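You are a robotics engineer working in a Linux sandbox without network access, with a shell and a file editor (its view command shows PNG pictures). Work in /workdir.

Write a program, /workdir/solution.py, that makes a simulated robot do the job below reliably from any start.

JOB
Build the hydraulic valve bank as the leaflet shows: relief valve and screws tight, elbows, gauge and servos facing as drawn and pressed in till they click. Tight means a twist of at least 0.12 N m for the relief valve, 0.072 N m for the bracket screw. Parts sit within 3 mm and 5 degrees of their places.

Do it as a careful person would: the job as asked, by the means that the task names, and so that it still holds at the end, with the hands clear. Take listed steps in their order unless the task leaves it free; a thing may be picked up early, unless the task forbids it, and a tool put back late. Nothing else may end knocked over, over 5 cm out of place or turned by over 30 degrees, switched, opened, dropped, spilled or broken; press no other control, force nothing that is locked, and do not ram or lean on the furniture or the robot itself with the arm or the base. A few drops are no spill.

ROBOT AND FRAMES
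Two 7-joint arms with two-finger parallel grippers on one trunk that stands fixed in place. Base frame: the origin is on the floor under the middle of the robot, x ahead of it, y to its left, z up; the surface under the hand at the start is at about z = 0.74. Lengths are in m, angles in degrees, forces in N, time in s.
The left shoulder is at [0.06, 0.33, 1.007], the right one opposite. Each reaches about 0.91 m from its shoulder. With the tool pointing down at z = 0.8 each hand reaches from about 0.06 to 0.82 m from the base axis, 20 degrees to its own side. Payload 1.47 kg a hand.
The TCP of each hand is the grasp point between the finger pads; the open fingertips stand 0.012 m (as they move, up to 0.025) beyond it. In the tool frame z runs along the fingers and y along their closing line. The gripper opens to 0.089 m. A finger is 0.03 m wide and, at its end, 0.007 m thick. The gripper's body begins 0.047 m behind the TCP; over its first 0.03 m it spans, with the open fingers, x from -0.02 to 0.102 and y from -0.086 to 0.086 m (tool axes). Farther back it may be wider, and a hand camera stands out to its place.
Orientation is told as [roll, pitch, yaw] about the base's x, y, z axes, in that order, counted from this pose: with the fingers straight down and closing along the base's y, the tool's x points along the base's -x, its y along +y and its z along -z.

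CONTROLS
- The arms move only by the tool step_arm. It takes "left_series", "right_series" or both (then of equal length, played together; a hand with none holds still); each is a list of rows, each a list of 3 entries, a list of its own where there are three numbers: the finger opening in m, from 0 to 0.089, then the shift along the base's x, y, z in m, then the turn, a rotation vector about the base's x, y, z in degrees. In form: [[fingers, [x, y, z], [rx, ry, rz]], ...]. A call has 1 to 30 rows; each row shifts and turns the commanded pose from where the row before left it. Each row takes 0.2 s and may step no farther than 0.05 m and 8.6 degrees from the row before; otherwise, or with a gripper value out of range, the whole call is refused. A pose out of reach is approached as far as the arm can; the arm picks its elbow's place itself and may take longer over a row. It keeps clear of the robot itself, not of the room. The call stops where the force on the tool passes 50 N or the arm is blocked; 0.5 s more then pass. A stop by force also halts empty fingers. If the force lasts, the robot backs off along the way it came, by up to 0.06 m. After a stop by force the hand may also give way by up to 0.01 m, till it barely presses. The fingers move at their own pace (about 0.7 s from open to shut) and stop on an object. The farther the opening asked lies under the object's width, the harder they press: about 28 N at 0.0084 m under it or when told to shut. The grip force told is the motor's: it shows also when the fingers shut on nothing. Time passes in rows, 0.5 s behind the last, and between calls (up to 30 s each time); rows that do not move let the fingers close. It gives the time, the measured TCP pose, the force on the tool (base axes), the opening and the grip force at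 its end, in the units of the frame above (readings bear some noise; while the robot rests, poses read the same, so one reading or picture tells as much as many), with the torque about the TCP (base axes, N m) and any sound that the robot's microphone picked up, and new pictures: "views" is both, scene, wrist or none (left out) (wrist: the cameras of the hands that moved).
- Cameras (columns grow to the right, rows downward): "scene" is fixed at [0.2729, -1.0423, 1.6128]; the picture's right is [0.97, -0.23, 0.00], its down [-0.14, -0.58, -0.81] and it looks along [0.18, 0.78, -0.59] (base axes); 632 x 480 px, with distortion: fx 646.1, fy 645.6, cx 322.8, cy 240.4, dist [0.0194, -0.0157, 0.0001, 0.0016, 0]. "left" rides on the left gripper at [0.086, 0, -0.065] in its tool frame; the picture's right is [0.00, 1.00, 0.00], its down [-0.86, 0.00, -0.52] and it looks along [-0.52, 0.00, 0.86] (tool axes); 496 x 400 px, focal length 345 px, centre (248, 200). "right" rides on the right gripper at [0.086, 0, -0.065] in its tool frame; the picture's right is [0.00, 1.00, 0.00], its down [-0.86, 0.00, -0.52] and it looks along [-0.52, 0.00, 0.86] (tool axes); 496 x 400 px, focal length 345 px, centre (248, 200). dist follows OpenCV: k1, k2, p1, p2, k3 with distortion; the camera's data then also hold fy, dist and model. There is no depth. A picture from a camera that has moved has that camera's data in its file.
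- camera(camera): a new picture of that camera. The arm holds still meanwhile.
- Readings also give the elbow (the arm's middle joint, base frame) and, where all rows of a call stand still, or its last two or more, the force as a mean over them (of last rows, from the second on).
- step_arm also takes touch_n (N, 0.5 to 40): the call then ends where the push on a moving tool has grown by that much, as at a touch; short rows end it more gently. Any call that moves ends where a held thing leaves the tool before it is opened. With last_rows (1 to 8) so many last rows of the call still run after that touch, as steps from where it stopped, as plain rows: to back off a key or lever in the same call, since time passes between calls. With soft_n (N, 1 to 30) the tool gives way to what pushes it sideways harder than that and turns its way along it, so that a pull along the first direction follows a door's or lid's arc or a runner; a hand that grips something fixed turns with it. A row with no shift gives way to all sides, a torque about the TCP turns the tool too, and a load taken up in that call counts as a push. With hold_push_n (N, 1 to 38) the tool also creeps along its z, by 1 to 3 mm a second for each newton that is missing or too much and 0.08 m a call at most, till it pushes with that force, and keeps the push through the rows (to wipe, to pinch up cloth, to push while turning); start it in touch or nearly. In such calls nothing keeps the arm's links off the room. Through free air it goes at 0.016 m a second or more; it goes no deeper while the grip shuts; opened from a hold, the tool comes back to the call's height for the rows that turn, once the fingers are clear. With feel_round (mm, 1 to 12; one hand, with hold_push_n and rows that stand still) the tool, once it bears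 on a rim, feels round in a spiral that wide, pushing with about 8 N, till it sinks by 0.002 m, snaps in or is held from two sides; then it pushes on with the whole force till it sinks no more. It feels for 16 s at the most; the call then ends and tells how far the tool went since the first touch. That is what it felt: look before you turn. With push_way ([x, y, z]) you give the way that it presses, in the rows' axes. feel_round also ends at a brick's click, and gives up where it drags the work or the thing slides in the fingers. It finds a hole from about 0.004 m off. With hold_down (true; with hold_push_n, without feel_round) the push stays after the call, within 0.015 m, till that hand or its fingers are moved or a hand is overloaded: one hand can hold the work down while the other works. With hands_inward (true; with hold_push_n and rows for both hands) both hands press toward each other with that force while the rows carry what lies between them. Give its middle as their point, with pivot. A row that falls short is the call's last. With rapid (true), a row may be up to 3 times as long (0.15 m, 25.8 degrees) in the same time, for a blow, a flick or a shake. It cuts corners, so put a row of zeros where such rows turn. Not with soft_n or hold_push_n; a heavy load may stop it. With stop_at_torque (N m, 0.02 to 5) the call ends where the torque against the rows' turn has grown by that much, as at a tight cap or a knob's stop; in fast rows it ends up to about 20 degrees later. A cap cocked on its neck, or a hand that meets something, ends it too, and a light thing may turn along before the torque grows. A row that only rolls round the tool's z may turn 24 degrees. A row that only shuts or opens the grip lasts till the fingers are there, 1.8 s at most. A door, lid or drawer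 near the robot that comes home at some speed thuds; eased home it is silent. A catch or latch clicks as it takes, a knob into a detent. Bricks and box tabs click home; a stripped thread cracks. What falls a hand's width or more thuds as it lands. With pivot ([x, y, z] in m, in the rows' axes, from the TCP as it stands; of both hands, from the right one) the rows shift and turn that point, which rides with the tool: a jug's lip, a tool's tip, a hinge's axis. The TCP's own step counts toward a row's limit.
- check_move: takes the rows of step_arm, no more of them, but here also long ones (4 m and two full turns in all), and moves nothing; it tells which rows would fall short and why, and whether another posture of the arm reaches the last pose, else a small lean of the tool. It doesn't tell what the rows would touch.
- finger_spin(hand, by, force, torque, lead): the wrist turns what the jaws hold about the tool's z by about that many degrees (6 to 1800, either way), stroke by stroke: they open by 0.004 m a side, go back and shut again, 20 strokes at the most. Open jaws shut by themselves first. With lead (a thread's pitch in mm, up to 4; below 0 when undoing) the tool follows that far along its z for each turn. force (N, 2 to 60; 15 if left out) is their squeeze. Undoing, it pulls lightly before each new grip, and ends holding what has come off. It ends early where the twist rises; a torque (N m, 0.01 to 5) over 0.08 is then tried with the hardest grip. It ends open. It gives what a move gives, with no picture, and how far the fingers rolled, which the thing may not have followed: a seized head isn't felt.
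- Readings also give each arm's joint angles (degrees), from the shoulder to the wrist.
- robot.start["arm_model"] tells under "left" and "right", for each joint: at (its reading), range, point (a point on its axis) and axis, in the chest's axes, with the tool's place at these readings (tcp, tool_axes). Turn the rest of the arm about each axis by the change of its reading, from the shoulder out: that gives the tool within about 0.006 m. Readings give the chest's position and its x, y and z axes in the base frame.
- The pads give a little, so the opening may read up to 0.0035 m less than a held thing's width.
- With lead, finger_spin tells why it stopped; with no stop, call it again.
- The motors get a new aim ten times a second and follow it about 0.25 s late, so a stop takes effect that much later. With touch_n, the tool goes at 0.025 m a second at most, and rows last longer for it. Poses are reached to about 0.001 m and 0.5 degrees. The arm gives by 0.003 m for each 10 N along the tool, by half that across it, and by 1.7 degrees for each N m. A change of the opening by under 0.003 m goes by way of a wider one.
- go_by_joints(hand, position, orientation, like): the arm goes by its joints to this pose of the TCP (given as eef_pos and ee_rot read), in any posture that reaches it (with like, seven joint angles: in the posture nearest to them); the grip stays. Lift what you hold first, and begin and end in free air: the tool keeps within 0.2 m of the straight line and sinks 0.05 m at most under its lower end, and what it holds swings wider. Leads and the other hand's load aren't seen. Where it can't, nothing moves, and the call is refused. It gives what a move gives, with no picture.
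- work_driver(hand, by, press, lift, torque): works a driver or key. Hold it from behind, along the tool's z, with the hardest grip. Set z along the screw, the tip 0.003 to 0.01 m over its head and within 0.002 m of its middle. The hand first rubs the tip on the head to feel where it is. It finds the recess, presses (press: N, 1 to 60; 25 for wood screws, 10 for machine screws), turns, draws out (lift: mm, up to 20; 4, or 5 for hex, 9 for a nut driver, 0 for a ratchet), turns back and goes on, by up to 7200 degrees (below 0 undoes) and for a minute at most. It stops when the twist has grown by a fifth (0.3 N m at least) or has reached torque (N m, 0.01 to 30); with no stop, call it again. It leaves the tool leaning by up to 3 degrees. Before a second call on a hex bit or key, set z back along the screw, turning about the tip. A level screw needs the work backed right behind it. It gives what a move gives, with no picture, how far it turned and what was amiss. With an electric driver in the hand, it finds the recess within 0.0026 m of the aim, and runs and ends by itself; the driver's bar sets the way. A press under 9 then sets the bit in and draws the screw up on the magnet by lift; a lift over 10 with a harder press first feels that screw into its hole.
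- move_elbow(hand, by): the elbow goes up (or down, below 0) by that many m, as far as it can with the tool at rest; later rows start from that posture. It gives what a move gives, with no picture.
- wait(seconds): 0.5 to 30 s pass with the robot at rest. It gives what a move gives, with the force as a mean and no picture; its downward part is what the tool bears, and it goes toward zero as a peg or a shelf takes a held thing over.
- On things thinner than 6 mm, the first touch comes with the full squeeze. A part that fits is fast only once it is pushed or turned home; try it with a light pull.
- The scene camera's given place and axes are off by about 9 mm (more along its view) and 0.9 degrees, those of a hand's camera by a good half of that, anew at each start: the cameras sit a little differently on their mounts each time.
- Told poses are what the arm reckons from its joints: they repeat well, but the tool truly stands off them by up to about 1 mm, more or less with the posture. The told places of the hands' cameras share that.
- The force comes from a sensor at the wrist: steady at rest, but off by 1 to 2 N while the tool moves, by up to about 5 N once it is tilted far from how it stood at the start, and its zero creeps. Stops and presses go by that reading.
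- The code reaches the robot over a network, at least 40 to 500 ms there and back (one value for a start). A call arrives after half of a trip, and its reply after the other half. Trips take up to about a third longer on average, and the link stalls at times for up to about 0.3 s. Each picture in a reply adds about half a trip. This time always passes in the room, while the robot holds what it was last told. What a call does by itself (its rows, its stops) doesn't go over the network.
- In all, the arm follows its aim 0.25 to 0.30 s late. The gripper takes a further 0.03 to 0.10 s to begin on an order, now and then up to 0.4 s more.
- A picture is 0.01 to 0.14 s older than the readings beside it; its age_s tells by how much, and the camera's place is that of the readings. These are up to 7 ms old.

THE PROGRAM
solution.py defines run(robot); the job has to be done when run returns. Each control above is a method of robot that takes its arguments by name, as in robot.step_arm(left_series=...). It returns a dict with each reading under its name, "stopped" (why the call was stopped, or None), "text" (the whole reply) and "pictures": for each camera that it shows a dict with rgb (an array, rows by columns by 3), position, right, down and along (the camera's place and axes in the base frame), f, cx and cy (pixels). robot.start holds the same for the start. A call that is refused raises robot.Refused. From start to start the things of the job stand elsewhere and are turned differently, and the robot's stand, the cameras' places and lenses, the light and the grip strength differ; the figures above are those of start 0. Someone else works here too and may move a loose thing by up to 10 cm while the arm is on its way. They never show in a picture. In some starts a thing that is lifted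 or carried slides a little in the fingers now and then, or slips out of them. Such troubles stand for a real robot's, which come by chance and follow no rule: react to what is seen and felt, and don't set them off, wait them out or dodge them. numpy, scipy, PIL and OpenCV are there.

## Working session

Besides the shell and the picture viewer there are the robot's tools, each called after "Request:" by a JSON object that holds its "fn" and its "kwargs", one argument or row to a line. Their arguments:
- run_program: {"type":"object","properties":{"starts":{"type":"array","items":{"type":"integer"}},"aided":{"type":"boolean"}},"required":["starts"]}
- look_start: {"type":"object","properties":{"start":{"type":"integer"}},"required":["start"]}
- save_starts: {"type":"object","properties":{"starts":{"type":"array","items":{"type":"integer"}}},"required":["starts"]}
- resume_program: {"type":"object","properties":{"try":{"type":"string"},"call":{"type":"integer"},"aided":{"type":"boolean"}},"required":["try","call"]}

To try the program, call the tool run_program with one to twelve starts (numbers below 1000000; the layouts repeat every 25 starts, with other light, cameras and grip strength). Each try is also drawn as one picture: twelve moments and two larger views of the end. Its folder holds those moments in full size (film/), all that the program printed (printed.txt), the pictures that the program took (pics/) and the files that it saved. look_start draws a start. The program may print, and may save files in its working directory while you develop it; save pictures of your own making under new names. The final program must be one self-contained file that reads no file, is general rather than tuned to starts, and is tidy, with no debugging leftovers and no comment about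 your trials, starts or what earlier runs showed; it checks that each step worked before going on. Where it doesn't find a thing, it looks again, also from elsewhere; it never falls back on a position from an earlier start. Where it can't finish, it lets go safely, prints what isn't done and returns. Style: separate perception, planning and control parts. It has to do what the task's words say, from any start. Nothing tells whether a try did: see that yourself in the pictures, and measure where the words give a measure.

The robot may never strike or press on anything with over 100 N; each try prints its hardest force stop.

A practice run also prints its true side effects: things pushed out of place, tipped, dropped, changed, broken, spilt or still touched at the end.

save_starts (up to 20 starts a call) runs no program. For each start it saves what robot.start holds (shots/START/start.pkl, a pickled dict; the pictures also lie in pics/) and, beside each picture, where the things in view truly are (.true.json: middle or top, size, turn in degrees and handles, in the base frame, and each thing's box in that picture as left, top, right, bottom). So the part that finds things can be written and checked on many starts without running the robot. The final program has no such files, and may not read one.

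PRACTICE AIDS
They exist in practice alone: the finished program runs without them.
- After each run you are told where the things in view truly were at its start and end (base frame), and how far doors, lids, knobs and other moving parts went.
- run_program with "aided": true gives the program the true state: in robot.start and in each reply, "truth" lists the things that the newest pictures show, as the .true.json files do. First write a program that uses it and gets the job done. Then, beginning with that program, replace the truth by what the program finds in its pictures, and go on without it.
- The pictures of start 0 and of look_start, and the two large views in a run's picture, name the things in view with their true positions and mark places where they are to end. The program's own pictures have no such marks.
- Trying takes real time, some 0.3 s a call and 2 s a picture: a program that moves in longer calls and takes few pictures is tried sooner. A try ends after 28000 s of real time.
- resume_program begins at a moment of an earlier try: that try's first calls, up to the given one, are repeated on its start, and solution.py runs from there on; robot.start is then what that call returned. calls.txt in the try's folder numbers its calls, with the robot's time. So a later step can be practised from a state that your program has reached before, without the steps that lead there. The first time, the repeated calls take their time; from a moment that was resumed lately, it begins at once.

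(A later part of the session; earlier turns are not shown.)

View /workdir/tmp/m1.png

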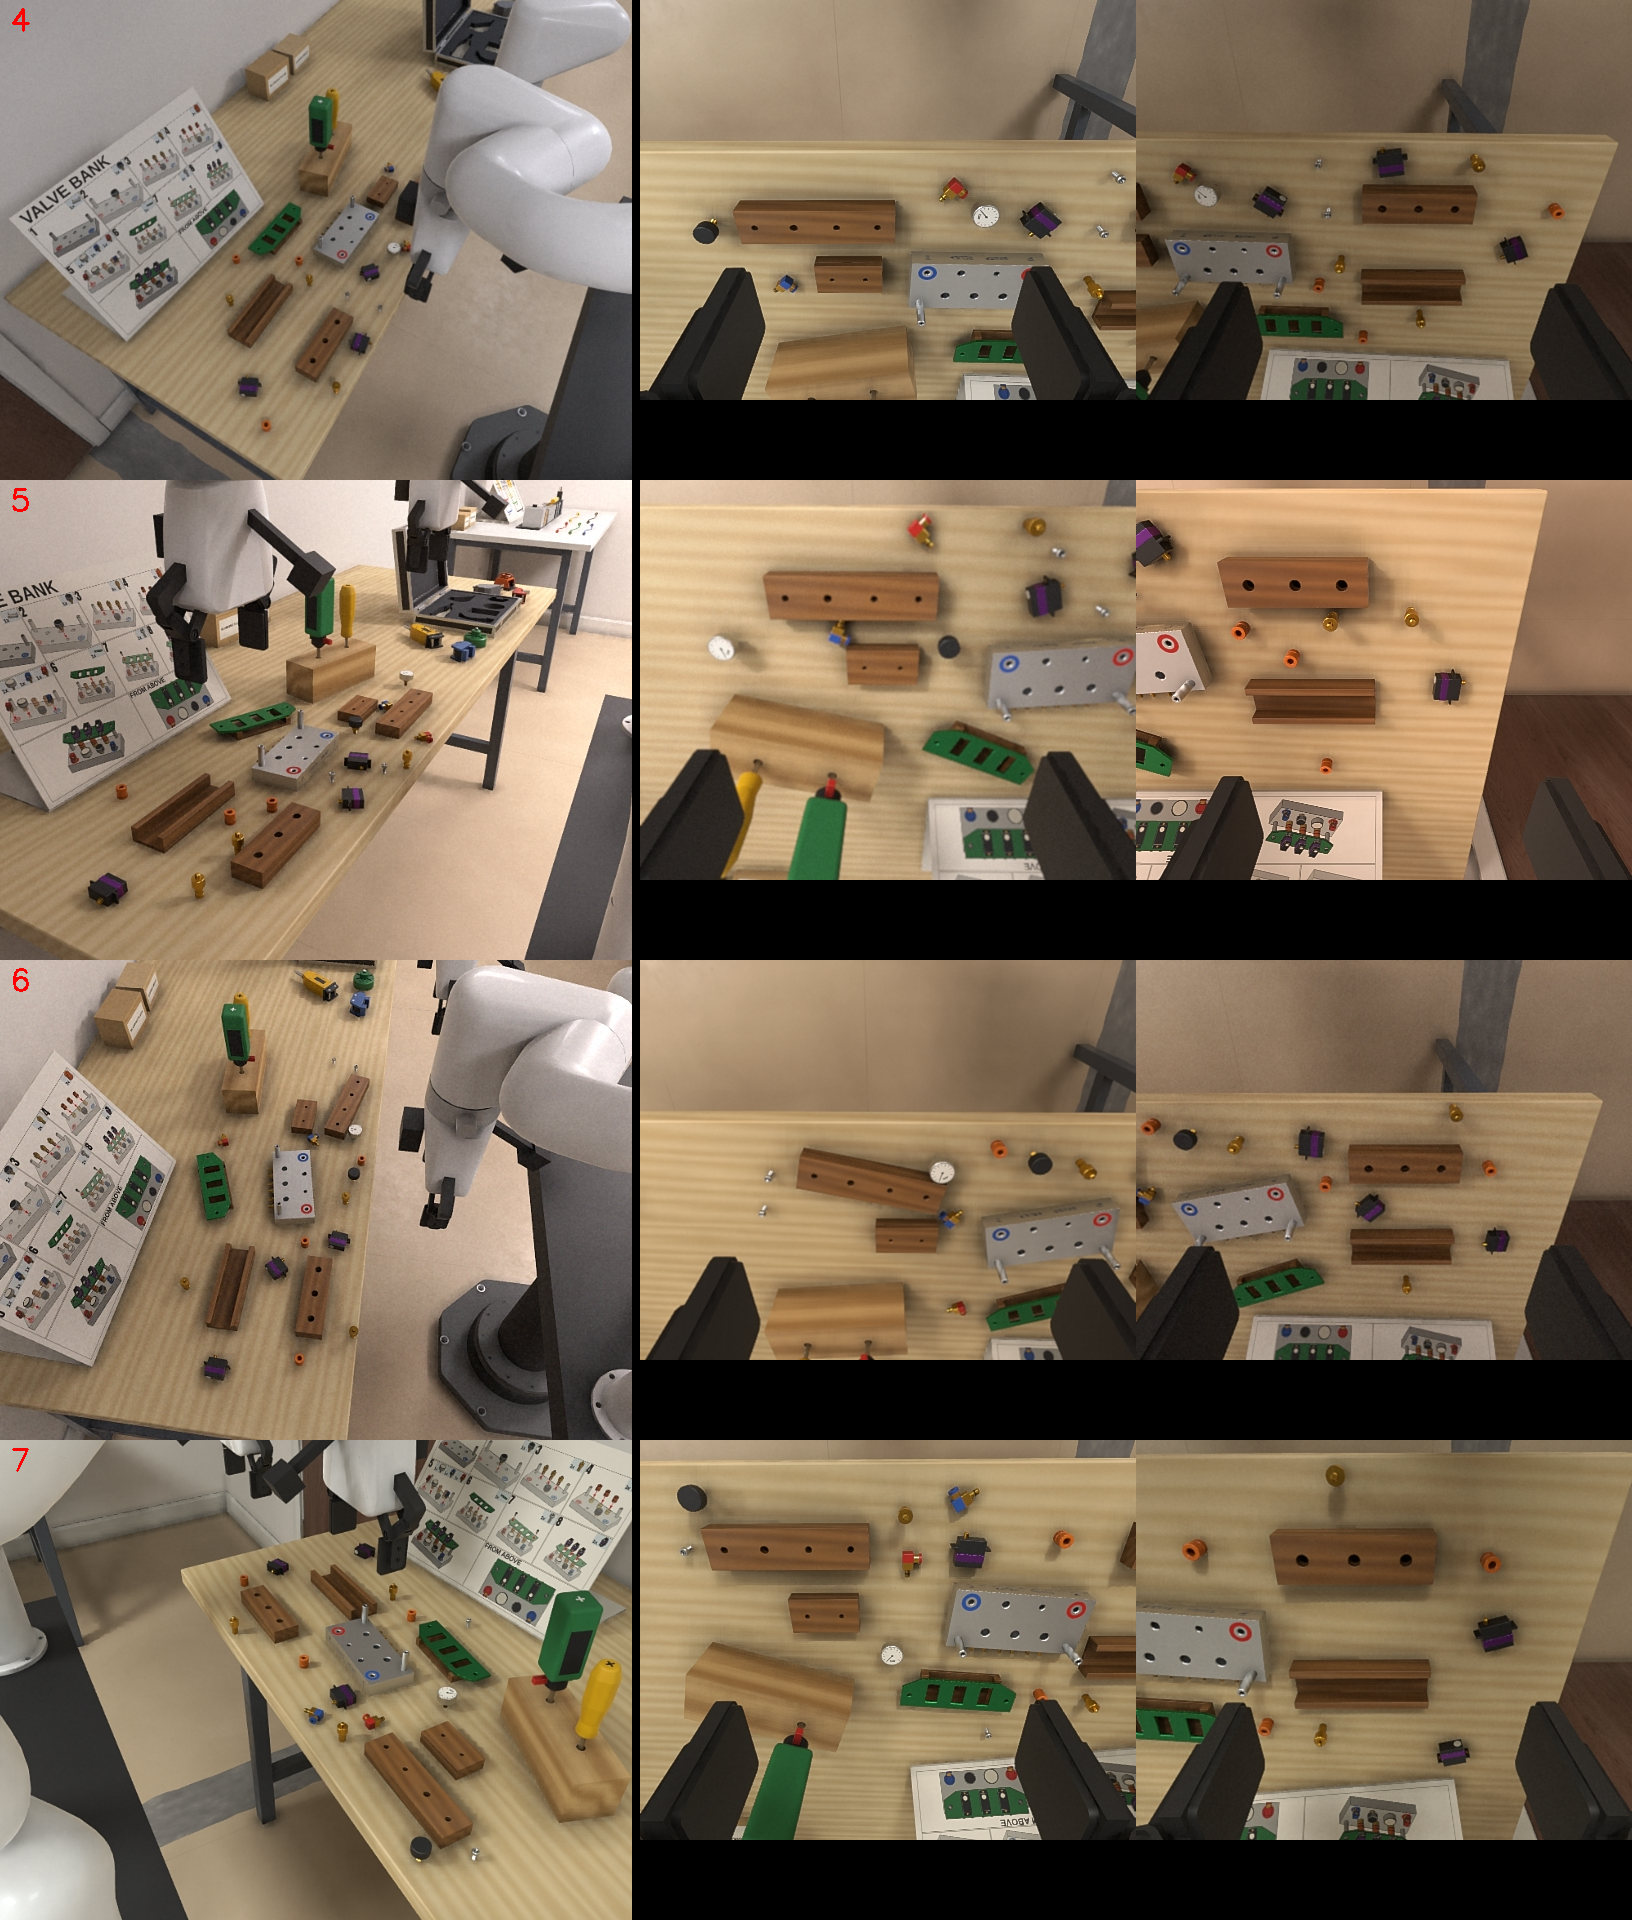

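```bash
cd /workdir; head -c 600 shots/0/pics/000_scene.true.json; echo; python3 - <<'E'
import json,collections
by=collections.defaultdict(list)
for s in range(28):
    seen={}
    for c in ['scene','right','left']:
        d=json.load(open(f'shots/{s}/pics/000_{c}.true.json'))
        for t in d['things']:
            seen[(t['name'],tuple(t['centre']))]=t
    if len(seen)!=17: print(s,len(seen),dict(collections.Counter(k[0] for k in seen)))
    for t in seen.values(): by[t['name']].append((s,t))
for n,l in by.items():
    print('==',n,l[0][1]['size'], set(k for _,t in l for k in t))
    print('; '.join(f"{s}:{t['centre'][0]*1000:.0f},{t['centre'][1]*1000:.0f}"+(f" y{t['yaw']:.0f}" if n in('valve block','servo plate') else '')+(f" z{t['centre'][2]} t{t['tilt']}" if t['tilt'] not in (0,90) or abs(t['foot_top_z'][0]-.74)>.001 and n!='servo plate' else '') for s,t in l), collections.Counter(t['tilt'] for _,t in l))
E
```

```text
{"time_s": 0.0, "things": [{"name": "valve block", "centre": [0.564, -0.005, 0.767], "size": [0.16, 0.085, 0.054], "yaw": -96.0, "tilt": 0, "foot_top_z": [0.74, 0.794], "box": [318, 222, 367, 289]}, {"name": "valve spool", "centre": [0.537, 0.166, 0.756], "size": [0.015, 0.015, 0.033], "yaw": 146.0, "tilt": 0, "foot_top_z": [0.74, 0.773], "box": [309, 209, 315, 222]}, {"name": "shaft coupling", "centre": [0.725, 0.225, 0.748], "size": [0.015, 0.015, 0.017], "yaw": -162.0, "tilt": 0, "foot_top_z": [0.74, 0.757], "box": [377, 188, 384, 197]}, {"name": "valve spool", "centre": [0.475, 0.078, 0.75
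0 16 {'valve block': 1, 'valve spool': 3, 'shaft coupling': 3, 'servo plate': 1, 'valve servo': 3, 'red elbow': 1, 'blue elbow': 1, 'pressure gauge': 1, 'relief valve': 1, 'bracket screw': 1}
1 16 {'valve block': 1, 'valve spool': 3, 'shaft coupling': 3, 'servo plate': 1, 'valve servo': 3, 'red elbow': 1, 'blue elbow': 1, 'pressure gauge': 1, 'relief valve': 1, 'bracket screw': 1}
2 16 {'valve block': 1, 'valve spool': 3, 'shaft coupling': 3, 'servo plate': 1, 'valve servo': 3, 'red elbow': 1, 'blue elbow': 1, 'pressure gauge': 1, 'relief valve': 1, 'bracket screw': 1}
3 16 {'valve block': 1, 'valve spool': 3, 'shaft coupling': 3, 'servo plate': 1, 'valve servo': 3, 'red elbow': 1, 'blue elbow': 1, 'pressure gauge': 1, 'relief valve': 1, 'bracket screw': 1}
4 16 {'valve block': 1, 'valve spool': 3, 'shaft coupling': 3, 'servo plate': 1, 'valve servo': 3, 'red elbow': 1, 'blue elbow': 1, 'pressure gauge': 1, 'relief valve': 1, 'bracket screw': 1}
5 16 {'valve block': 1, 'valve spool': 3, 'shaft coupling': 3, 'servo plate': 1, 'valve servo': 3, 'red elbow': 1, 'blue elbow': 1, 'pressure gauge': 1, 'relief valve': 1, 'bracket screw': 1}
6 16 {'valve block': 1, 'valve spool': 3, 'shaft coupling': 3, 'servo plate': 1, 'valve servo': 3, 'red elbow': 1, 'blue elbow': 1, 'pressure gauge': 1, 'relief valve': 1, 'bracket screw': 1}
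7 16 {'valve block': 1, 'valve spool': 3, 'shaft coupling': 3, 'servo plate': 1, 'valve servo': 3, 'red elbow': 1, 'blue elbow': 1, 'pressure gauge': 1, 'relief valve': 1, 'bracket screw': 1}
8 16 {'valve block': 1, 'valve spool': 3, 'shaft coupling': 3, 'servo plate': 1, 'valve servo': 3, 'red elbow': 1, 'blue elbow': 1, 'pressure gauge': 1, 'relief valve': 1, 'bracket screw': 1}
9 16 {'valve block': 1, 'valve spool': 3, 'shaft coupling': 3, 'servo plate': 1, 'valve servo': 3, 'red elbow': 1, 'blue elbow': 1, 'pressure gauge': 1, 'relief valve': 1, 'bracket screw': 1}
10 16 {'valve block': 1, 'valve spool': 3, 'shaft coupling': 3, 'servo plate': 1, 'valve servo': 3, 'red elbow': 1, 'blue elbow': 1, 'pressure gauge': 1, 'relief valve': 1, 'bracket screw': 1}
11 16 {'valve block': 1, 'valve spool': 3, 'shaft coupling': 3, 'servo plate': 1, 'valve servo': 3, 'red elbow': 1, 'blue elbow': 1, 'pressure gauge': 1, 'relief valve': 1, 'bracket screw': 1}
12 16 {'valve block': 1, 'valve spool': 3, 'shaft coupling': 3, 'servo plate': 1, 'valve servo': 3, 'red elbow': 1, 'blue elbow': 1, 'pressure gauge': 1, 'relief valve': 1, 'bracket screw': 1}
13 16 {'valve block': 1, 'valve spool': 3, 'shaft coupling': 3, 'servo plate': 1, 'valve servo': 3, 'red elbow': 1, 'blue elbow': 1, 'pressure gauge': 1, 'relief valve': 1, 'bracket screw': 1}
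14 16 {'valve block': 1, 'valve spool': 3, 'shaft coupling': 3, 'servo plate': 1, 'valve servo': 3, 'red elbow': 1, 'blue elbow': 1, 'pressure gauge': 1, 'relief valve': 1, 'bracket screw': 1}
15 16 {'valve block': 1, 'valve spool': 3, 'shaft coupling': 3, 'servo plate': 1, 'valve servo': 3, 'red elbow': 1, 'blue elbow': 1, 'pressure gauge': 1, 'relief valve': 1, 'bracket screw': 1}
16 16 {'valve block': 1, 'valve spool': 3, 'shaft coupling': 3, 'servo plate': 1, 'valve servo': 3, 'red elbow': 1, 'blue elbow': 1, 'pressure gauge': 1, 'relief valve': 1, 'bracket screw': 1}
17 16 {'valve block': 1, 'valve spool': 3, 'shaft coupling': 3, 'servo plate': 1, 'valve servo': 3, 'red elbow': 1, 'blue elbow': 1, 'pressure gauge': 1, 'relief valve': 1, 'bracket screw': 1}
18 16 {'valve block': 1, 'valve spool': 3, 'shaft coupling': 3, 'servo plate': 1, 'valve servo': 3, 'red elbow': 1, 'blue elbow': 1, 'pressure gauge': 1, 'relief valve': 1, 'bracket screw': 1}
19 16 {'valve block': 1, 'valve spool': 3, 'shaft coupling': 3, 'servo plate': 1, 'valve servo': 3, 'red elbow': 1, 'blue elbow': 1, 'pressure gauge': 1, 'relief valve': 1, 'bracket screw': 1}
20 16 {'valve block': 1, 'valve spool': 3, 'shaft coupling': 3, 'servo plate': 1, 'valve servo': 3, 'red elbow': 1, 'blue elbow': 1, 'pressure gauge': 1, 'relief valve': 1, 'bracket screw': 1}
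21 16 {'valve block': 1, 'valve spool': 3, 'shaft coupling': 3, 'servo plate': 1, 'valve servo': 3, 'red elbow': 1, 'blue elbow': 1, 'pressure gauge': 1, 'relief valve': 1, 'bracket screw': 1}
22 16 {'valve block': 1, 'valve spool': 3, 'shaft coupling': 3, 'servo plate': 1, 'valve servo': 3, 'red elbow': 1, 'blue elbow': 1, 'pressure gauge': 1, 'relief valve': 1, 'bracket screw': 1}
23 16 {'valve block': 1, 'valve spool': 3, 'shaft coupling': 3, 'servo plate': 1, 'valve servo': 3, 'red elbow': 1, 'blue elbow': 1, 'pressure gauge': 1, 'relief valve': 1, 'bracket screw': 1}
24 16 {'valve block': 1, 'valve spool': 3, 'shaft coupling': 3, 'servo plate': 1, 'valve servo': 3, 'red elbow': 1, 'blue elbow': 1, 'pressure gauge': 1, 'relief valve': 1, 'bracket screw': 1}
25 16 {'valve block': 1, 'valve spool': 3, 'shaft coupling': 3, 'servo plate': 1, 'valve servo': 3, 'red elbow': 1, 'blue elbow': 1, 'pressure gauge': 1, 'relief valve': 1, 'bracket screw': 1}
26 16 {'valve block': 1, 'valve spool': 3, 'shaft coupling': 3, 'servo plate': 1, 'valve servo': 3, 'red elbow': 1, 'blue elbow': 1, 'pressure gauge': 1, 'relief valve': 1, 'bracket screw': 1}
27 16 {'valve block': 1, 'valve spool': 3, 'shaft coupling': 3, 'servo plate': 1, 'valve servo': 3, 'red elbow': 1, 'blue elbow': 1, 'pressure gauge': 1, 'relief valve': 1, 'bracket screw': 1}
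== valve block [0.16, 0.085, 0.054] {'yaw', 'centre', 'size', 'name', 'tilt', 'foot_top_z', 'box'}
0:564,-5 y-96; 1:601,-65 y-89; 2:550,-67 y-112; 3:547,-17 y-89; 4:666,-36 y-91; 5:566,62 y-86; 6:650,-5 y-78; 7:565,37 y-95; 8:542,-22 y79; 9:608,-80 y-87; 10:615,97 y-91; 11:602,-71 y-113; 12:506,-392 y-92; 13:602,14 y-86; 14:590,76 y53; 15:554,0 y-90; 16:540,-69 y-93; 17:558,68 y-102; 18:604,-127 y-90; 19:658,13 y87; 20:604,-50 y-90; 21:553,-39 y-82; 22:554,-50 y-90; 23:604,42 y8; 24:649,-39 y-99; 25:564,-5 y-96; 26:601,-65 y-89; 27:550,-67 y-112 Counter({0: 28})
== valve spool [0.015, 0.015, 0.033] {'yaw', 'centre', 'size', 'name', 'tilt', 'foot_top_z', 'box'}
0:537,166; 0:475,78; 0:441,-11; 1:613,74; 1:588,269; 1:654,289; 2:662,279; 2:664,60; 2:667,182; 3:443,344; 3:398,317; 3:413,5; 4:778,231; 4:667,112; 4:510,280; 5:504,379; 5:509,296; 5:403,-3; 6:793,225; 6:498,271; 6:540,10; 7:403,204; 7:689,164; 7:436,-98; 8:425,173; 8:438,302; 8:500,308; 9:522,-26; 9:540,-149; 9:528,29; 10:720,343; 10:472,267; 10:731,391; 11:449,170; 11:599,121; 11:542,144; 12:677,-127; 12:793,-252; 12:732,-458; 13:601,258 z0.747 t81; 13:670,353; 13:581,136; 14:493,400; 14:733,317; 14:790,117; 15:399,-12; 15:412,332; 15:475,22; 16:477,45; 16:670,161; 16:490,311; 17:663,327; 17:714,157; 17:433,105; 18:596,256; 18:464,140; 18:784,-36; 19:783,256; 19:505,-4; 19:526,337; 20:582,216 z0.747 t81; 20:743,73; 20:553,306; 21:398,234; 21:521,107; 21:662,291; 22:415,103; 22:657,293; 22:447,-146; 23:523,120; 23:764,267; 23:531,173; 24:529,181; 24:515,232; 24:524,-36; 25:537,166; 25:475,78; 25:441,-11; 26:613,74; 26:588,269; 26:654,289; 27:662,279; 27:664,60; 27:667,182 Counter({0: 82, 81: 2})
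== shaft coupling [0.015, 0.015, 0.017] {'yaw', 'centre', 'size', 'name', 'tilt', 'foot_top_z', 'box'}
0:725,225; 0:476,313; 0:729,261; 1:737,139; 1:718,98; 1:799,44; 2:726,232; 2:539,317; 2:549,204; 3:423,-47; 3:494,408; 3:627,83; 4:580,395; 4:832,140; 4:714,77; 5:726,271; 5:523,196; 5:557,247; 6:579,325; 6:519,-90; 6:603,112; 7:477,338; 7:464,71; 7:683,96; 8:640,64; 8:700,199; 8:513,-147; 9:542,235; 9:580,148; 9:470,121; 10:502,61; 10:462,-5; 10:511,241; 11:645,306; 11:481,-38; 11:607,241; 12:674,-241; 12:380,-347; 12:393,-436; 13:773,69; 13:489,127; 13:735,115; 14:460,261; 14:568,247; 14:813,249; 15:542,323; 15:594,-119; 15:650,101; 16:557,215; 16:426,8; 16:446,-82; 17:672,189; 17:717,398; 17:417,258; 18:778,127; 18:518,210; 18:489,-198; 19:794,158; 19:630,153; 19:589,-56; 20:627,57; 20:731,142; 20:525,264; 21:417,-48; 21:421,-101; 21:751,51; 22:422,234; 22:580,345; 22:750,-96; 23:783,383; 23:612,157; 23:572,403; 24:810,121; 24:555,33; 24:641,86; 25:725,225; 25:476,313; 25:729,261; 26:737,139; 26:718,98; 26:799,44; 27:726,232; 27:539,317; 27:549,204 Counter({0: 84})
== servo plate [0.156, 0.048, 0.008] {'yaw', 'centre', 'size', 'name', 'tilt', 'foot_top_z', 'box'}
0:670,-13 y-88; 1:715,-41 y-66; 2:692,-70 y-108; 3:670,-34 y-89; 4:797,32 y-92; 5:684,-8 y-115; 6:796,14 y-68; 7:673,-20 y-95; 8:672,-44 y-92; 9:723,-97 y-93; 10:725,101 y-75; 11:736,-65 y-94; 12:580,-510 y-135; 13:704,-37 y-98; 14:719,87 y-94; 15:677,-11 y-82; 16:665,-30 y-71; 17:694,52 y-89; 18:728,-85 y-93; 19:806,-32 y-99; 20:733,-32 y-89; 21:663,-22 y-85; 22:660,-10 y-99; 23:790,45 y-79; 24:781,14 y-90; 25:670,-13 y-88; 26:715,-41 y-66; 27:692,-70 y-108 Counter({0: 28})
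== valve servo [0.015, 0.042, 0.036] {'yaw', 'centre', 'size', 'name', 'tilt', 'foot_top_z', 'box'}
0:538,255; 0:608,338; 0:651,248 z0.758 t48; 1:501,-63; 1:492,40; 1:625,322; 2:731,168; 2:539,134; 2:427,-63; 3:721,277; 3:456,103; 3:614,373; 4:647,351; 4:512,179; 4:574,26; 5:437,126; 5:471,29; 5:596,429; 6:542,97; 6:642,168; 6:707,354; 7:550,355; 7:475,-26; 7:734,329; 8:594,336; 8:550,179; 8:675,278; 9:589,56; 9:761,114; 9:778,26; 10:470,165; 10:679,438; 10:580,242; 11:782,74; 11:559,65; 11:466,-109; 12:877,-392; 12:770,-424; 12:694,-407; 13:757,199; 13:785,315; 13:481,35; 14:670,465; 14:572,437; 14:758,207; 15:421,83; 15:574,113; 15:551,221; 16:422,322; 16:610,309; 16:623,-245; 17:595,232 z0.767 t0; 17:502,426; 17:710,265; 18:495,274; 18:581,99; 18:508,-85; 19:797,96; 19:543,57; 19:568,-4; 20:511,-104; 20:493,-3; 20:690,285; 21:546,250; 21:489,320; 21:584,331; 22:462,52; 22:539,124; 22:710,163; 23:639,407; 23:812,207; 23:752,331 z0.757 t28; 24:580,316; 24:808,209; 24:707,315; 25:538,255; 25:608,338; 25:651,248 z0.758 t48; 26:501,-63; 26:492,40; 26:625,322; 27:731,168; 27:539,134; 27:427,-63 Counter({90: 80, 48: 2, 0: 1, 28: 1})
== red elbow [0.012, 0.021, 0.028] {'yaw', 'centre', 'size', 'name', 'tilt', 'foot_top_z', 'box'}
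0:409,-84; 1:623,-395; 2:508,-372; 3:629,-133; 4:538,-74; 5:410,-99; 6:810,-106; 7:493,-89; 8:530,-294; 9:632,-351; 10:452,-97; 11:483,-189 z0.747 t62; 12:597,-567; 13:505,-368; 14:638,209; 15:599,-189; 16:569,-183 z0.747 t67; 17:469,-9; 18:777,-148; 19:525,-150; 20:467,-282; 21:587,-370; 22:446,-358; 23:622,-73; 24:521,-217; 25:409,-84; 26:623,-395; 27:508,-372 Counter({90: 26, 62: 1, 67: 1})
== blue elbow [0.012, 0.021, 0.028] {'yaw', 'centre', 'size', 'name', 'tilt', 'foot_top_z', 'box'}
0:404,-342; 1:471,-150; 2:546,-366; 3:417,-266; 4:676,-274; 5:511,-184; 6:618,-132; 7:419,-38; 8:694,-168; 9:593,-397; 10:508,-270; 11:515,-409; 12:279,-440; 13:480,-10; 14:577,-208; 15:471,-324; 16:418,-347; 17:592,-184; 18:683,-139; 19:626,-305; 20:578,-146; 21:449,-42; 22:434,-345; 23:515,-62; 24:547,-130; 25:404,-342; 26:471,-150; 27:546,-366 Counter({90: 28})
== pressure gauge [0.028, 0.028, 0.028] {'yaw', 'centre', 'size', 'name', 'tilt', 'foot_top_z', 'box'}
0:517,-307; 1:509,-334; 2:407,-384; 3:458,-111; 4:552,-41; 5:523,-310; 6:539,-154; 7:600,-111; 8:410,-43; 9:700,-210; 10:510,0; 11:607,-308; 12:173,-617; 13:564,-258; 14:642,-164; 15:398,-218 z0.754 t180; 16:457,-404; 17:714,-66; 18:472,-2; 19:511,-319; 20:783,-147; 21:739,-124; 22:422,-203; 23:827,-73; 24:522,-341; 25:517,-307; 26:509,-334; 27:407,-384 Counter({0: 27, 180: 1})
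== relief valve [0.023, 0.023, 0.028] {'yaw', 'centre', 'size', 'name', 'tilt', 'foot_top_z', 'box'}
0:413,-196; 1:649,-280; 2:515,-326; 3:470,-28; 4:576,-340; 5:522,-69; 6:530,-46; 7:419,-304; 8:436,-405; 9:765,-215; 10:522,152; 11:561,-414; 12:505,-582; 13:503,-120; 14:581,-236; 15:486,-64; 16:462,-133; 17:492,-310; 18:530,-212; 19:598,-369; 20:473,-185; 21:415,-177; 22:500,-429; 23:591,-288; 24:609,-407; 25:413,-196; 26:649,-280; 27:515,-326 Counter({0: 28})
== bracket screw [0.009, 0.009, 0.016] {'yaw', 'centre', 'size', 'name', 'tilt', 'foot_top_z', 'box'}
0:559,-317; 1:513,-433; 2:607,66; 3:747,71; 4:516,94; 5:485,90; 6:610,-371; 7:754,33; 8:487,-380; 9:497,-469; 10:808,153; 11:502,52; 12:414,-517; 13:450,-98; 14:465,-174; 15:670,149; 16:420,-29; 17:454,-60; 18:451,-357; 19:499,129; 20:490,-420; 21:500,-391; 22:616,-134; 23:521,-163; 24:522,-85; 25:559,-317; 26:513,-433; 27:607,66 Counter({0: 28})
```

```bash
cd /workdir; python3 - <<'E'
import pickle, numpy as np, cv2
ims=[]
for s in range(8,25):
    d=pickle.load(open(f'shots/{s}/start.pkl','rb'))
    im=np.array(d['pictures']['scene']['rgb']).copy()
    cv2.putText(im,str(s),(10,30),0,1,(255,0,0),2)
    ims.append(im)
ims.append(ims[0]*0)
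for g in range(2):
    cv2.imwrite(f'tmp/s{g}.png',np.vstack([np.hstack(ims[g*9+r*3:g*9+r*3+3]) for r in range(3)])[:,:,::-1])
E
```

```text
(no output)
```

View /workdir/tmp/s0.png

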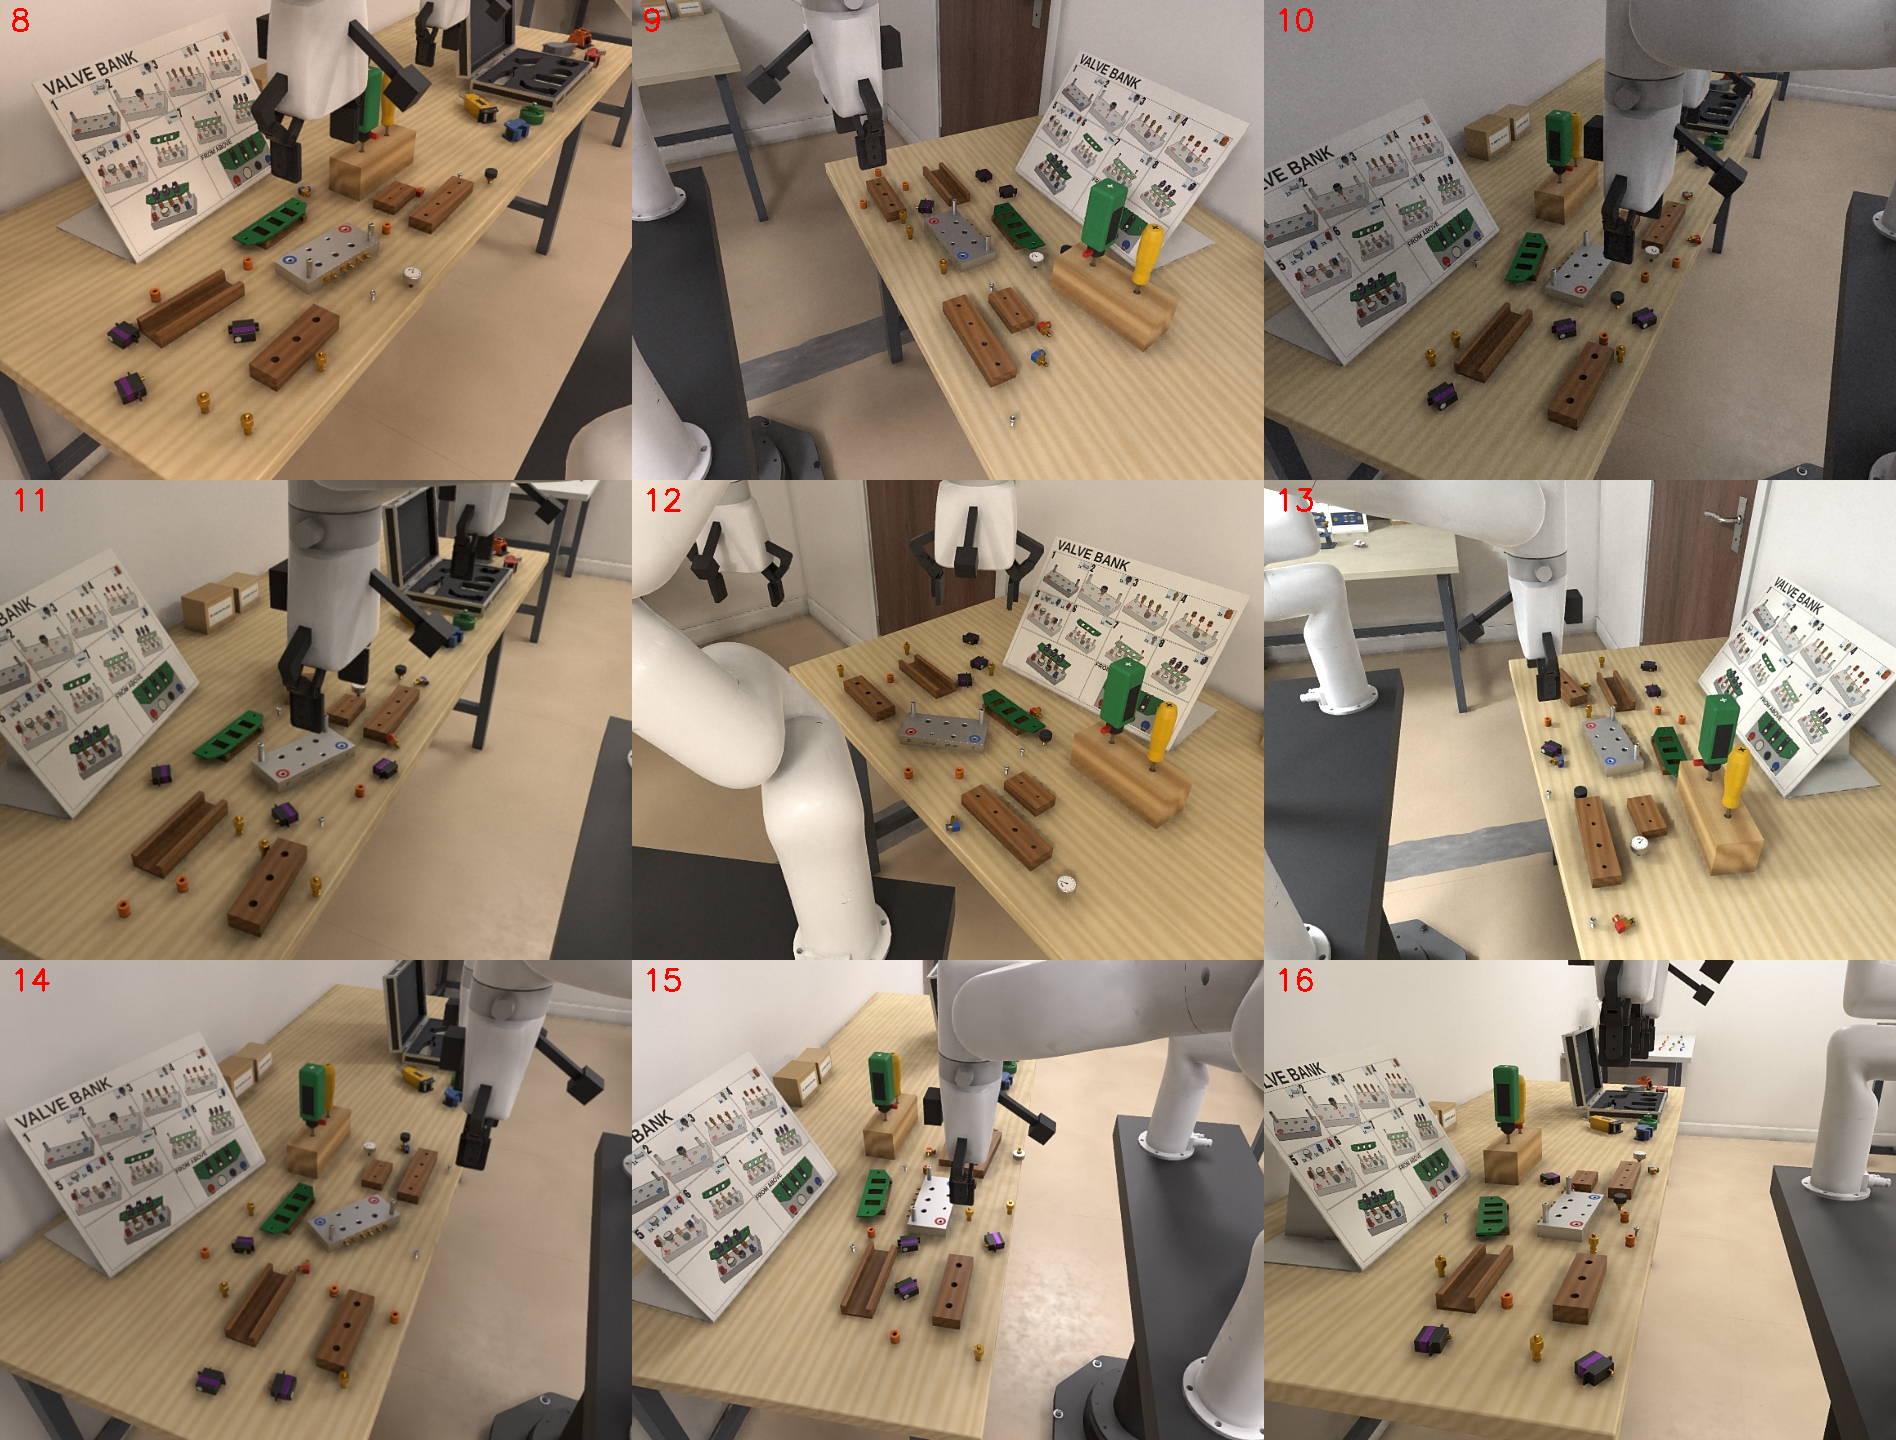

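View /workdir/tmp/s1.png

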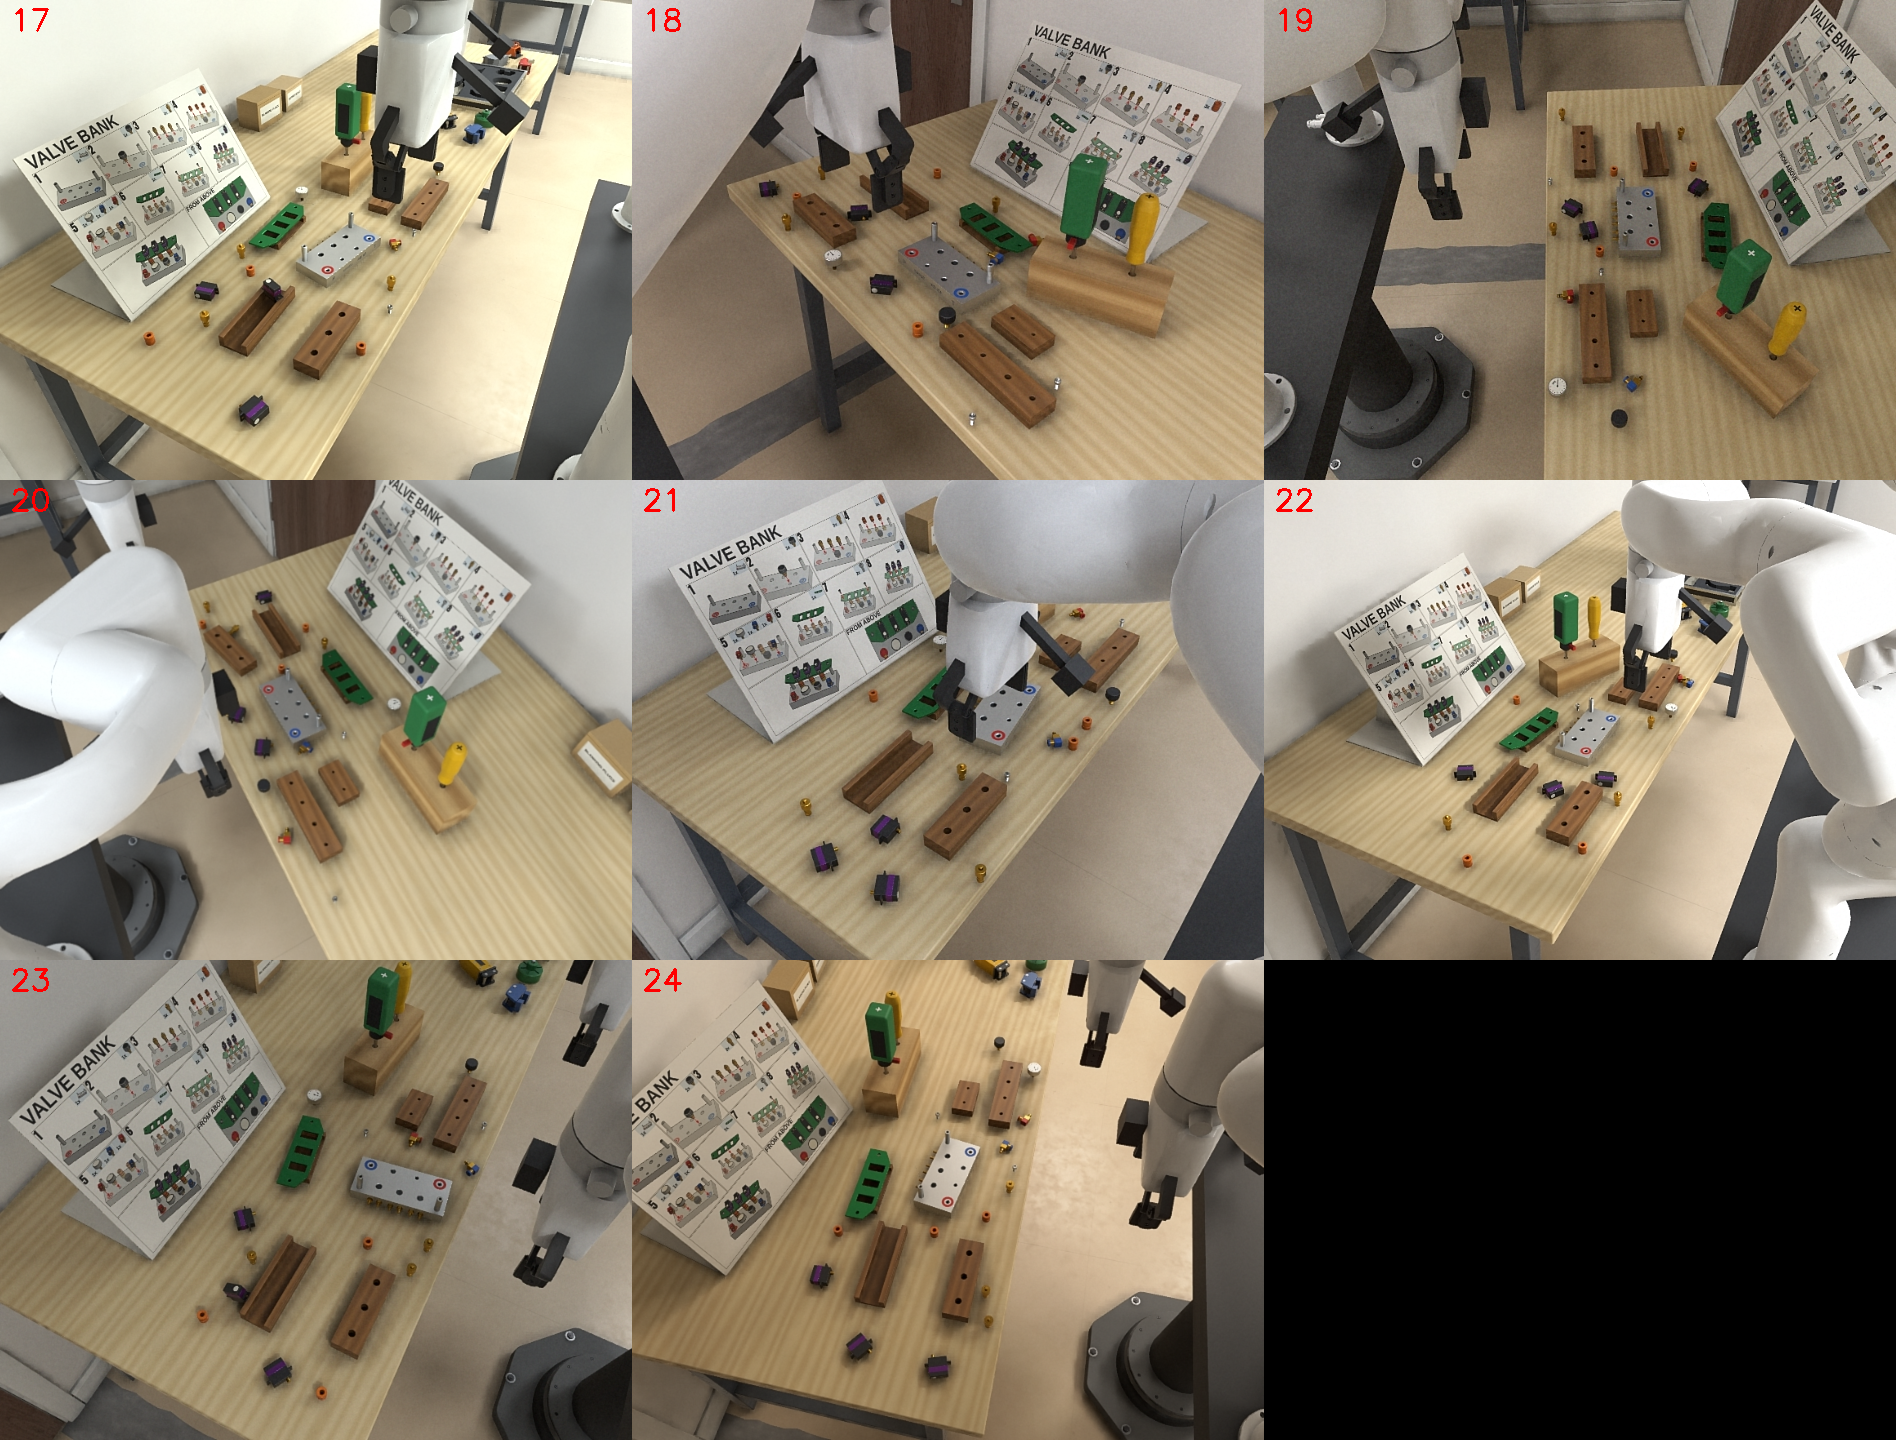

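```bash
cd /workdir; mkdir -p dev; cat > dev/base.py <<'E'
import numpy as np, cv2, math, pickle
from scipy.spatial.transform import Rotation as Rot
R0 = np.diag([-1., 1., -1.])
def ori(rpy): return Rot.from_euler('xyz', rpy, degrees=True).as_matrix() @ R0
class Arm:
    def __init__(s, robot, name):
        s.robot, s.name = robot, name
        s.take(robot.start); s.grip = s.gap
    def take(s, r):
        n = s.name
        s.r = r
        s.p = np.array(r[n+'_eef_pos']); s.R = ori(r[n+'_ee_rot']); s.gap = r[n+'_finger_gap']; s.f = np.array(r[n+'_force'])
        return r
    def step(s, rows, **kw):
        return s.take(s.robot.step_arm(**{s.name+'_series': rows}, **kw))
    def go(s, p, R=None, grip=None, lin=0.04, ang=8, **kw):
        if grip is not None: s.grip = grip
        d = np.array(p) - s.p
        rv = np.zeros(3) if R is None else Rot.from_matrix(R @ s.R.T).as_rotvec(degrees=True)
        n = max(1, int(np.ceil(max(np.linalg.norm(d)/lin, np.linalg.norm(rv)/ang))))
        row = [min(s.grip,0.089), (d/n).tolist(), (rv/n).tolist()]
        while n > 0:
            r = s.step([row]*min(n,30), **kw); n -= 30
            if r['stopped']: print('STOP', r['stopped']); break
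        return r
    def pic(s): return s.robot.camera(camera=s.name)['pictures'][s.name]
E
cat dev/base.py > solution.py; cat >> solution.py <<'E'
def run(robot):
    L, R = Arm(robot,'left'), Arm(robot,'right')
    print(robot.start.get('truth'))
    R.go([0.43,-0.35,1.05])
    Rr = ori([0,-25,0])
    for z,x in [(1.03,0.80),(0.96,0.75),(0.88,0.70)]:
        for y in [0.15,0.06,-0.03,-0.10]:
            r=L.go([x,y,z],Rr,grip=0.089)
            print(L.p, r['left_ee_rot'], r['time_s'])
            L.pic()
    print(r['text'])
E
```

```text
(no output)
```

Request:
{"fn": "run_program", "kwargs": {
  "starts": [0],
  "aided": true
}}

```text
start 0: the program ran to its end; ended at 29 s after 25 calls; force stops 0; side effects: vb tools power is still touched; picture: runs/004_start0/film.png
truly, at the start (base frame, m): valve block middle [0.564, -0.005, 0.767], turned -96.0 degrees; valve spool middle [0.537, 0.166, 0.756], turned 146.0 degrees; shaft coupling middle [0.725, 0.225, 0.748], turned -162.0 degrees; valve spool middle [0.475, 0.078, 0.756], turned 41.0 degrees; shaft coupling middle [0.476, 0.313, 0.748], turned 82.0 degrees; valve spool middle [0.441, -0.011, 0.756], turned -161.0 degrees; shaft coupling middle [0.729, 0.261, 0.748], turned -128.0 degrees; servo plate middle [0.67, -0.013, 0.754], turned -88.0 degrees; valve servo middle [0.538, 0.255, 0.747], turned 45.0 degrees; valve servo middle [0.608, 0.338, 0.747], turned -63.0 degrees; valve servo middle [0.651, 0.248, 0.758], turned -14.0 degrees; red elbow middle [0.409, -0.084, 0.746], turned 10.0 degrees; blue elbow middle [0.404, -0.342, 0.746], turned -90.0 degrees; pressure gauge middle [0.517, -0.307, 0.754], turned 82.0 degrees; relief valve middle [0.413, -0.196, 0.754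], turned -171.0 degrees; bracket screw middle [0.559, -0.317, 0.748], turned -111.0 degrees
truly, at the end (base frame, m): valve block middle [0.564, -0.005, 0.767], turned -96.0 degrees; valve spool middle [0.475, 0.078, 0.756], turned 41.0 degrees; shaft coupling middle [0.476, 0.313, 0.748], turned 82.0 degrees; valve spool middle [0.441, -0.011, 0.756], turned -161.0 degrees; shaft coupling middle [0.729, 0.261, 0.748], turned -128.0 degrees; servo plate middle [0.67, -0.013, 0.754], turned -88.0 degrees; red elbow middle [0.409, -0.084, 0.746], turned 10.0 degrees; blue elbow middle [0.404, -0.342, 0.746], turned -90.0 degrees; pressure gauge middle [0.517, -0.307, 0.754], turned 82.0 degrees; relief valve middle [0.413, -0.196, 0.754], turned -171.0 degrees; bracket screw middle [0.559, -0.317, 0.748], turned -111.0 degrees; bracket screw middle [0.75, 0.044, 0.748], turned -25.0 degrees; electric cross screwdriver middle [0.668, -0.205, 0.899], turned -90.0 degrees; way bar (green end pushed in: it drives in; red: o middle [0.663, -0.204, 0.848], slid to 0.005 (shut -0.005, open 0.005); electric cross screwdriver shaft middle [0.669, -0.202, 0.795], turned to 0.1 degrees (shut 0.0, open 360.0); plate rest middle [0.669, -0.013, 0.747], turned -88.0 degrees
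truly, parts that move: way bar (green end pushed in: it drives in; red: o slides from -5 (shut) to 5 (open) mm: 5 at the start, 5 to 5 on the way, 5 at the end; electric cross screwdriver shaft turns from 0 (shut) to 360 (open) degrees: 0.1 at the start, 0.1 to 0.1 on the way, 0.1 at the end
'name': 'valve servo', 'centre': [0.538, 0.255, 0.747], 'size': [0.015, 0.042, 0.036], 'yaw': 45.0, 'tilt': 90, 'foot_top_z': [0.74, 0.755]}, {'name': 'valve servo', 'centre': [0.608, 0.338, 0.747], 'size': [0.015, 0.042, 0.036], 'yaw': -63.0, 'tilt': 90, 'foot_top_z': [0.74, 0.755]}, {'name': 'valve servo', 'centre': [0.651, 0.248, 0.758], 'size': [0.015, 0.042, 0.036], 'yaw': -14.0, 'tilt': 48, 'foot_top_z': [0.74, 0.777]}, {'name': 'red elbow', 'centre': [0.409, -0.084, 0.746], 'size': [0.012, 0.021, 0.028], 'yaw': 10.0, 'tilt': 90, 'foot_top_z': [0.74, 0.752]}, {'name': 'blue elbow', 'centre': [0.404, -0.342, 0.746], 'size': [0.012, 0.021, 0.028], 'yaw': -90.0, 'tilt': 90, 'foot_top_z': [0.74, 0.752]}, {'name': 'pressure gauge', 'centre': [0.517, -0.307, 0.754], 'size': [0.028, 0.028, 0.028], 'yaw': 82.0, 'tilt': 0, 'foot_top_z': [0.74, 0.768]}, {'name': 'relief valve', 'centre': [0.413, -0.196, 0.754], 'size': [0.023, 0.023, 0.028], 'yaw': -171.0, 'tilt': 0, 'foot_top_z': [0.74, 0.768]}, {'name': 'bracket screw', 'centre': [0.559, -0.317, 0.748], 'size': [0.009, 0.009, 0.016], 'yaw': -111.0, 'tilt': 0, 'foot_top_z': [0.74, 0.756]}]
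[0.8004 0.1502 1.0308] [-0.3, -24.9, 0.0] 5.3
[0.7984 0.0795 1.029 ] [0.1, -25.1, -0.2] 7.3
[0.7981 0.0775 1.0286] [0.1, -25.1, -0.1] 8.8
[0.7972 0.0741 1.0278] [0.1, -25.2, -0.2] 10.2
[0.7493 0.1496 0.9606] [0.0, -25.1, 0.3] 12.4
[0.7507 0.06   0.96  ] [0.0, -25.0, -0.2] 14.4
[ 0.7498 -0.0299  0.9607] [-0.1, -25.0, 0.3] 16.2
[ 0.7491 -0.0577  0.9608] [-0.2, -25.0, 0.3] 18.6
[0.6993 0.148  0.878 ] [0.3, -25.1, -0.1] 22.4
[0.7002 0.0599 0.8806] [-0.3, -24.8, -0.1] 24.3
[ 0.7    -0.0281  0.88  ] [0.1, -24.9, -0.1] 27.0
[ 0.701  -0.1     0.8806] [-0.2, -25.0, 0.1] 28.8
time_s: 28.8
left_eef_pos: [0.701, -0.1, 0.8806]
left_ee_rot: [-0.2, -25.0, 0.1]
left_force: [0.5, 1.5, 0.6]
left_wrist_torque: [-0.11, 0.07, -0.01]
left_finger_gap: 0.0888
left_gripper_force: 0.1
left_joint angles: [47.8, 55.8, -19.8, 57.4, 1.2, 48.5, -141.3]
left_elbow: [0.2548, 0.142, 1.131]
right_eef_pos: [0.4301, -0.3496, 1.05]
right_ee_rot: [0.0, 0.1, -0.1]
right_force: [0.2, 0.0, -0.2]
right_wrist_torque: [-0.01, 0.02, 0.01]
right_finger_gap: 0.0888
right_gripper_force: 0.0
right_joint angles: [69.3, -42.2, -52.0, 122.0, -32.0, 87.6, -152.6]
right_elbow: [0.038, -0.5058, 1.2461]
left joints allow a turn about the tool's z of: [40.0, -330.0]
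chest position: [0.0, 0.0002, 1.0068]
chest axes: [[1.0, 0.0, -0.0001], [0.0, 1.0, -0.0001], [0.0001, 0.0001, 1.0]]
```

```bash
cd /workdir; ls runs/004_start0 runs/004_start0/pics; python3 - <<'E'
import cv2,glob,numpy as np
fs=sorted(glob.glob('runs/004_start0/pics/*left.png'))[1:]
ims=[cv2.imread(f) for f in fs]
print(len(ims))
cv2.imwrite('tmp/a.png',np.vstack([np.hstack([im[::-1,::-1] for im in ims[r*4:r*4+4]]) for r in range(3)]))
E
```

```text
runs/004_start0:
calls.txt
film
film.png
pics
printed.txt
solution.py

runs/004_start0/pics:
000_left.json
000_left.png
000_right.json
000_right.png
000_scene.json
000_scene.png
004_left.json
004_left.png
006_left.json
006_left.png
008_left.json
008_left.png
010_left.json
010_left.png
013_left.json
013_left.png
015_left.json
015_left.png
018_left.json
018_left.png
020_left.json
020_left.png
023_left.json
023_left.png
025_left.json
025_left.png
027_left.json
027_left.png
030_left.json
030_left.png
12
```

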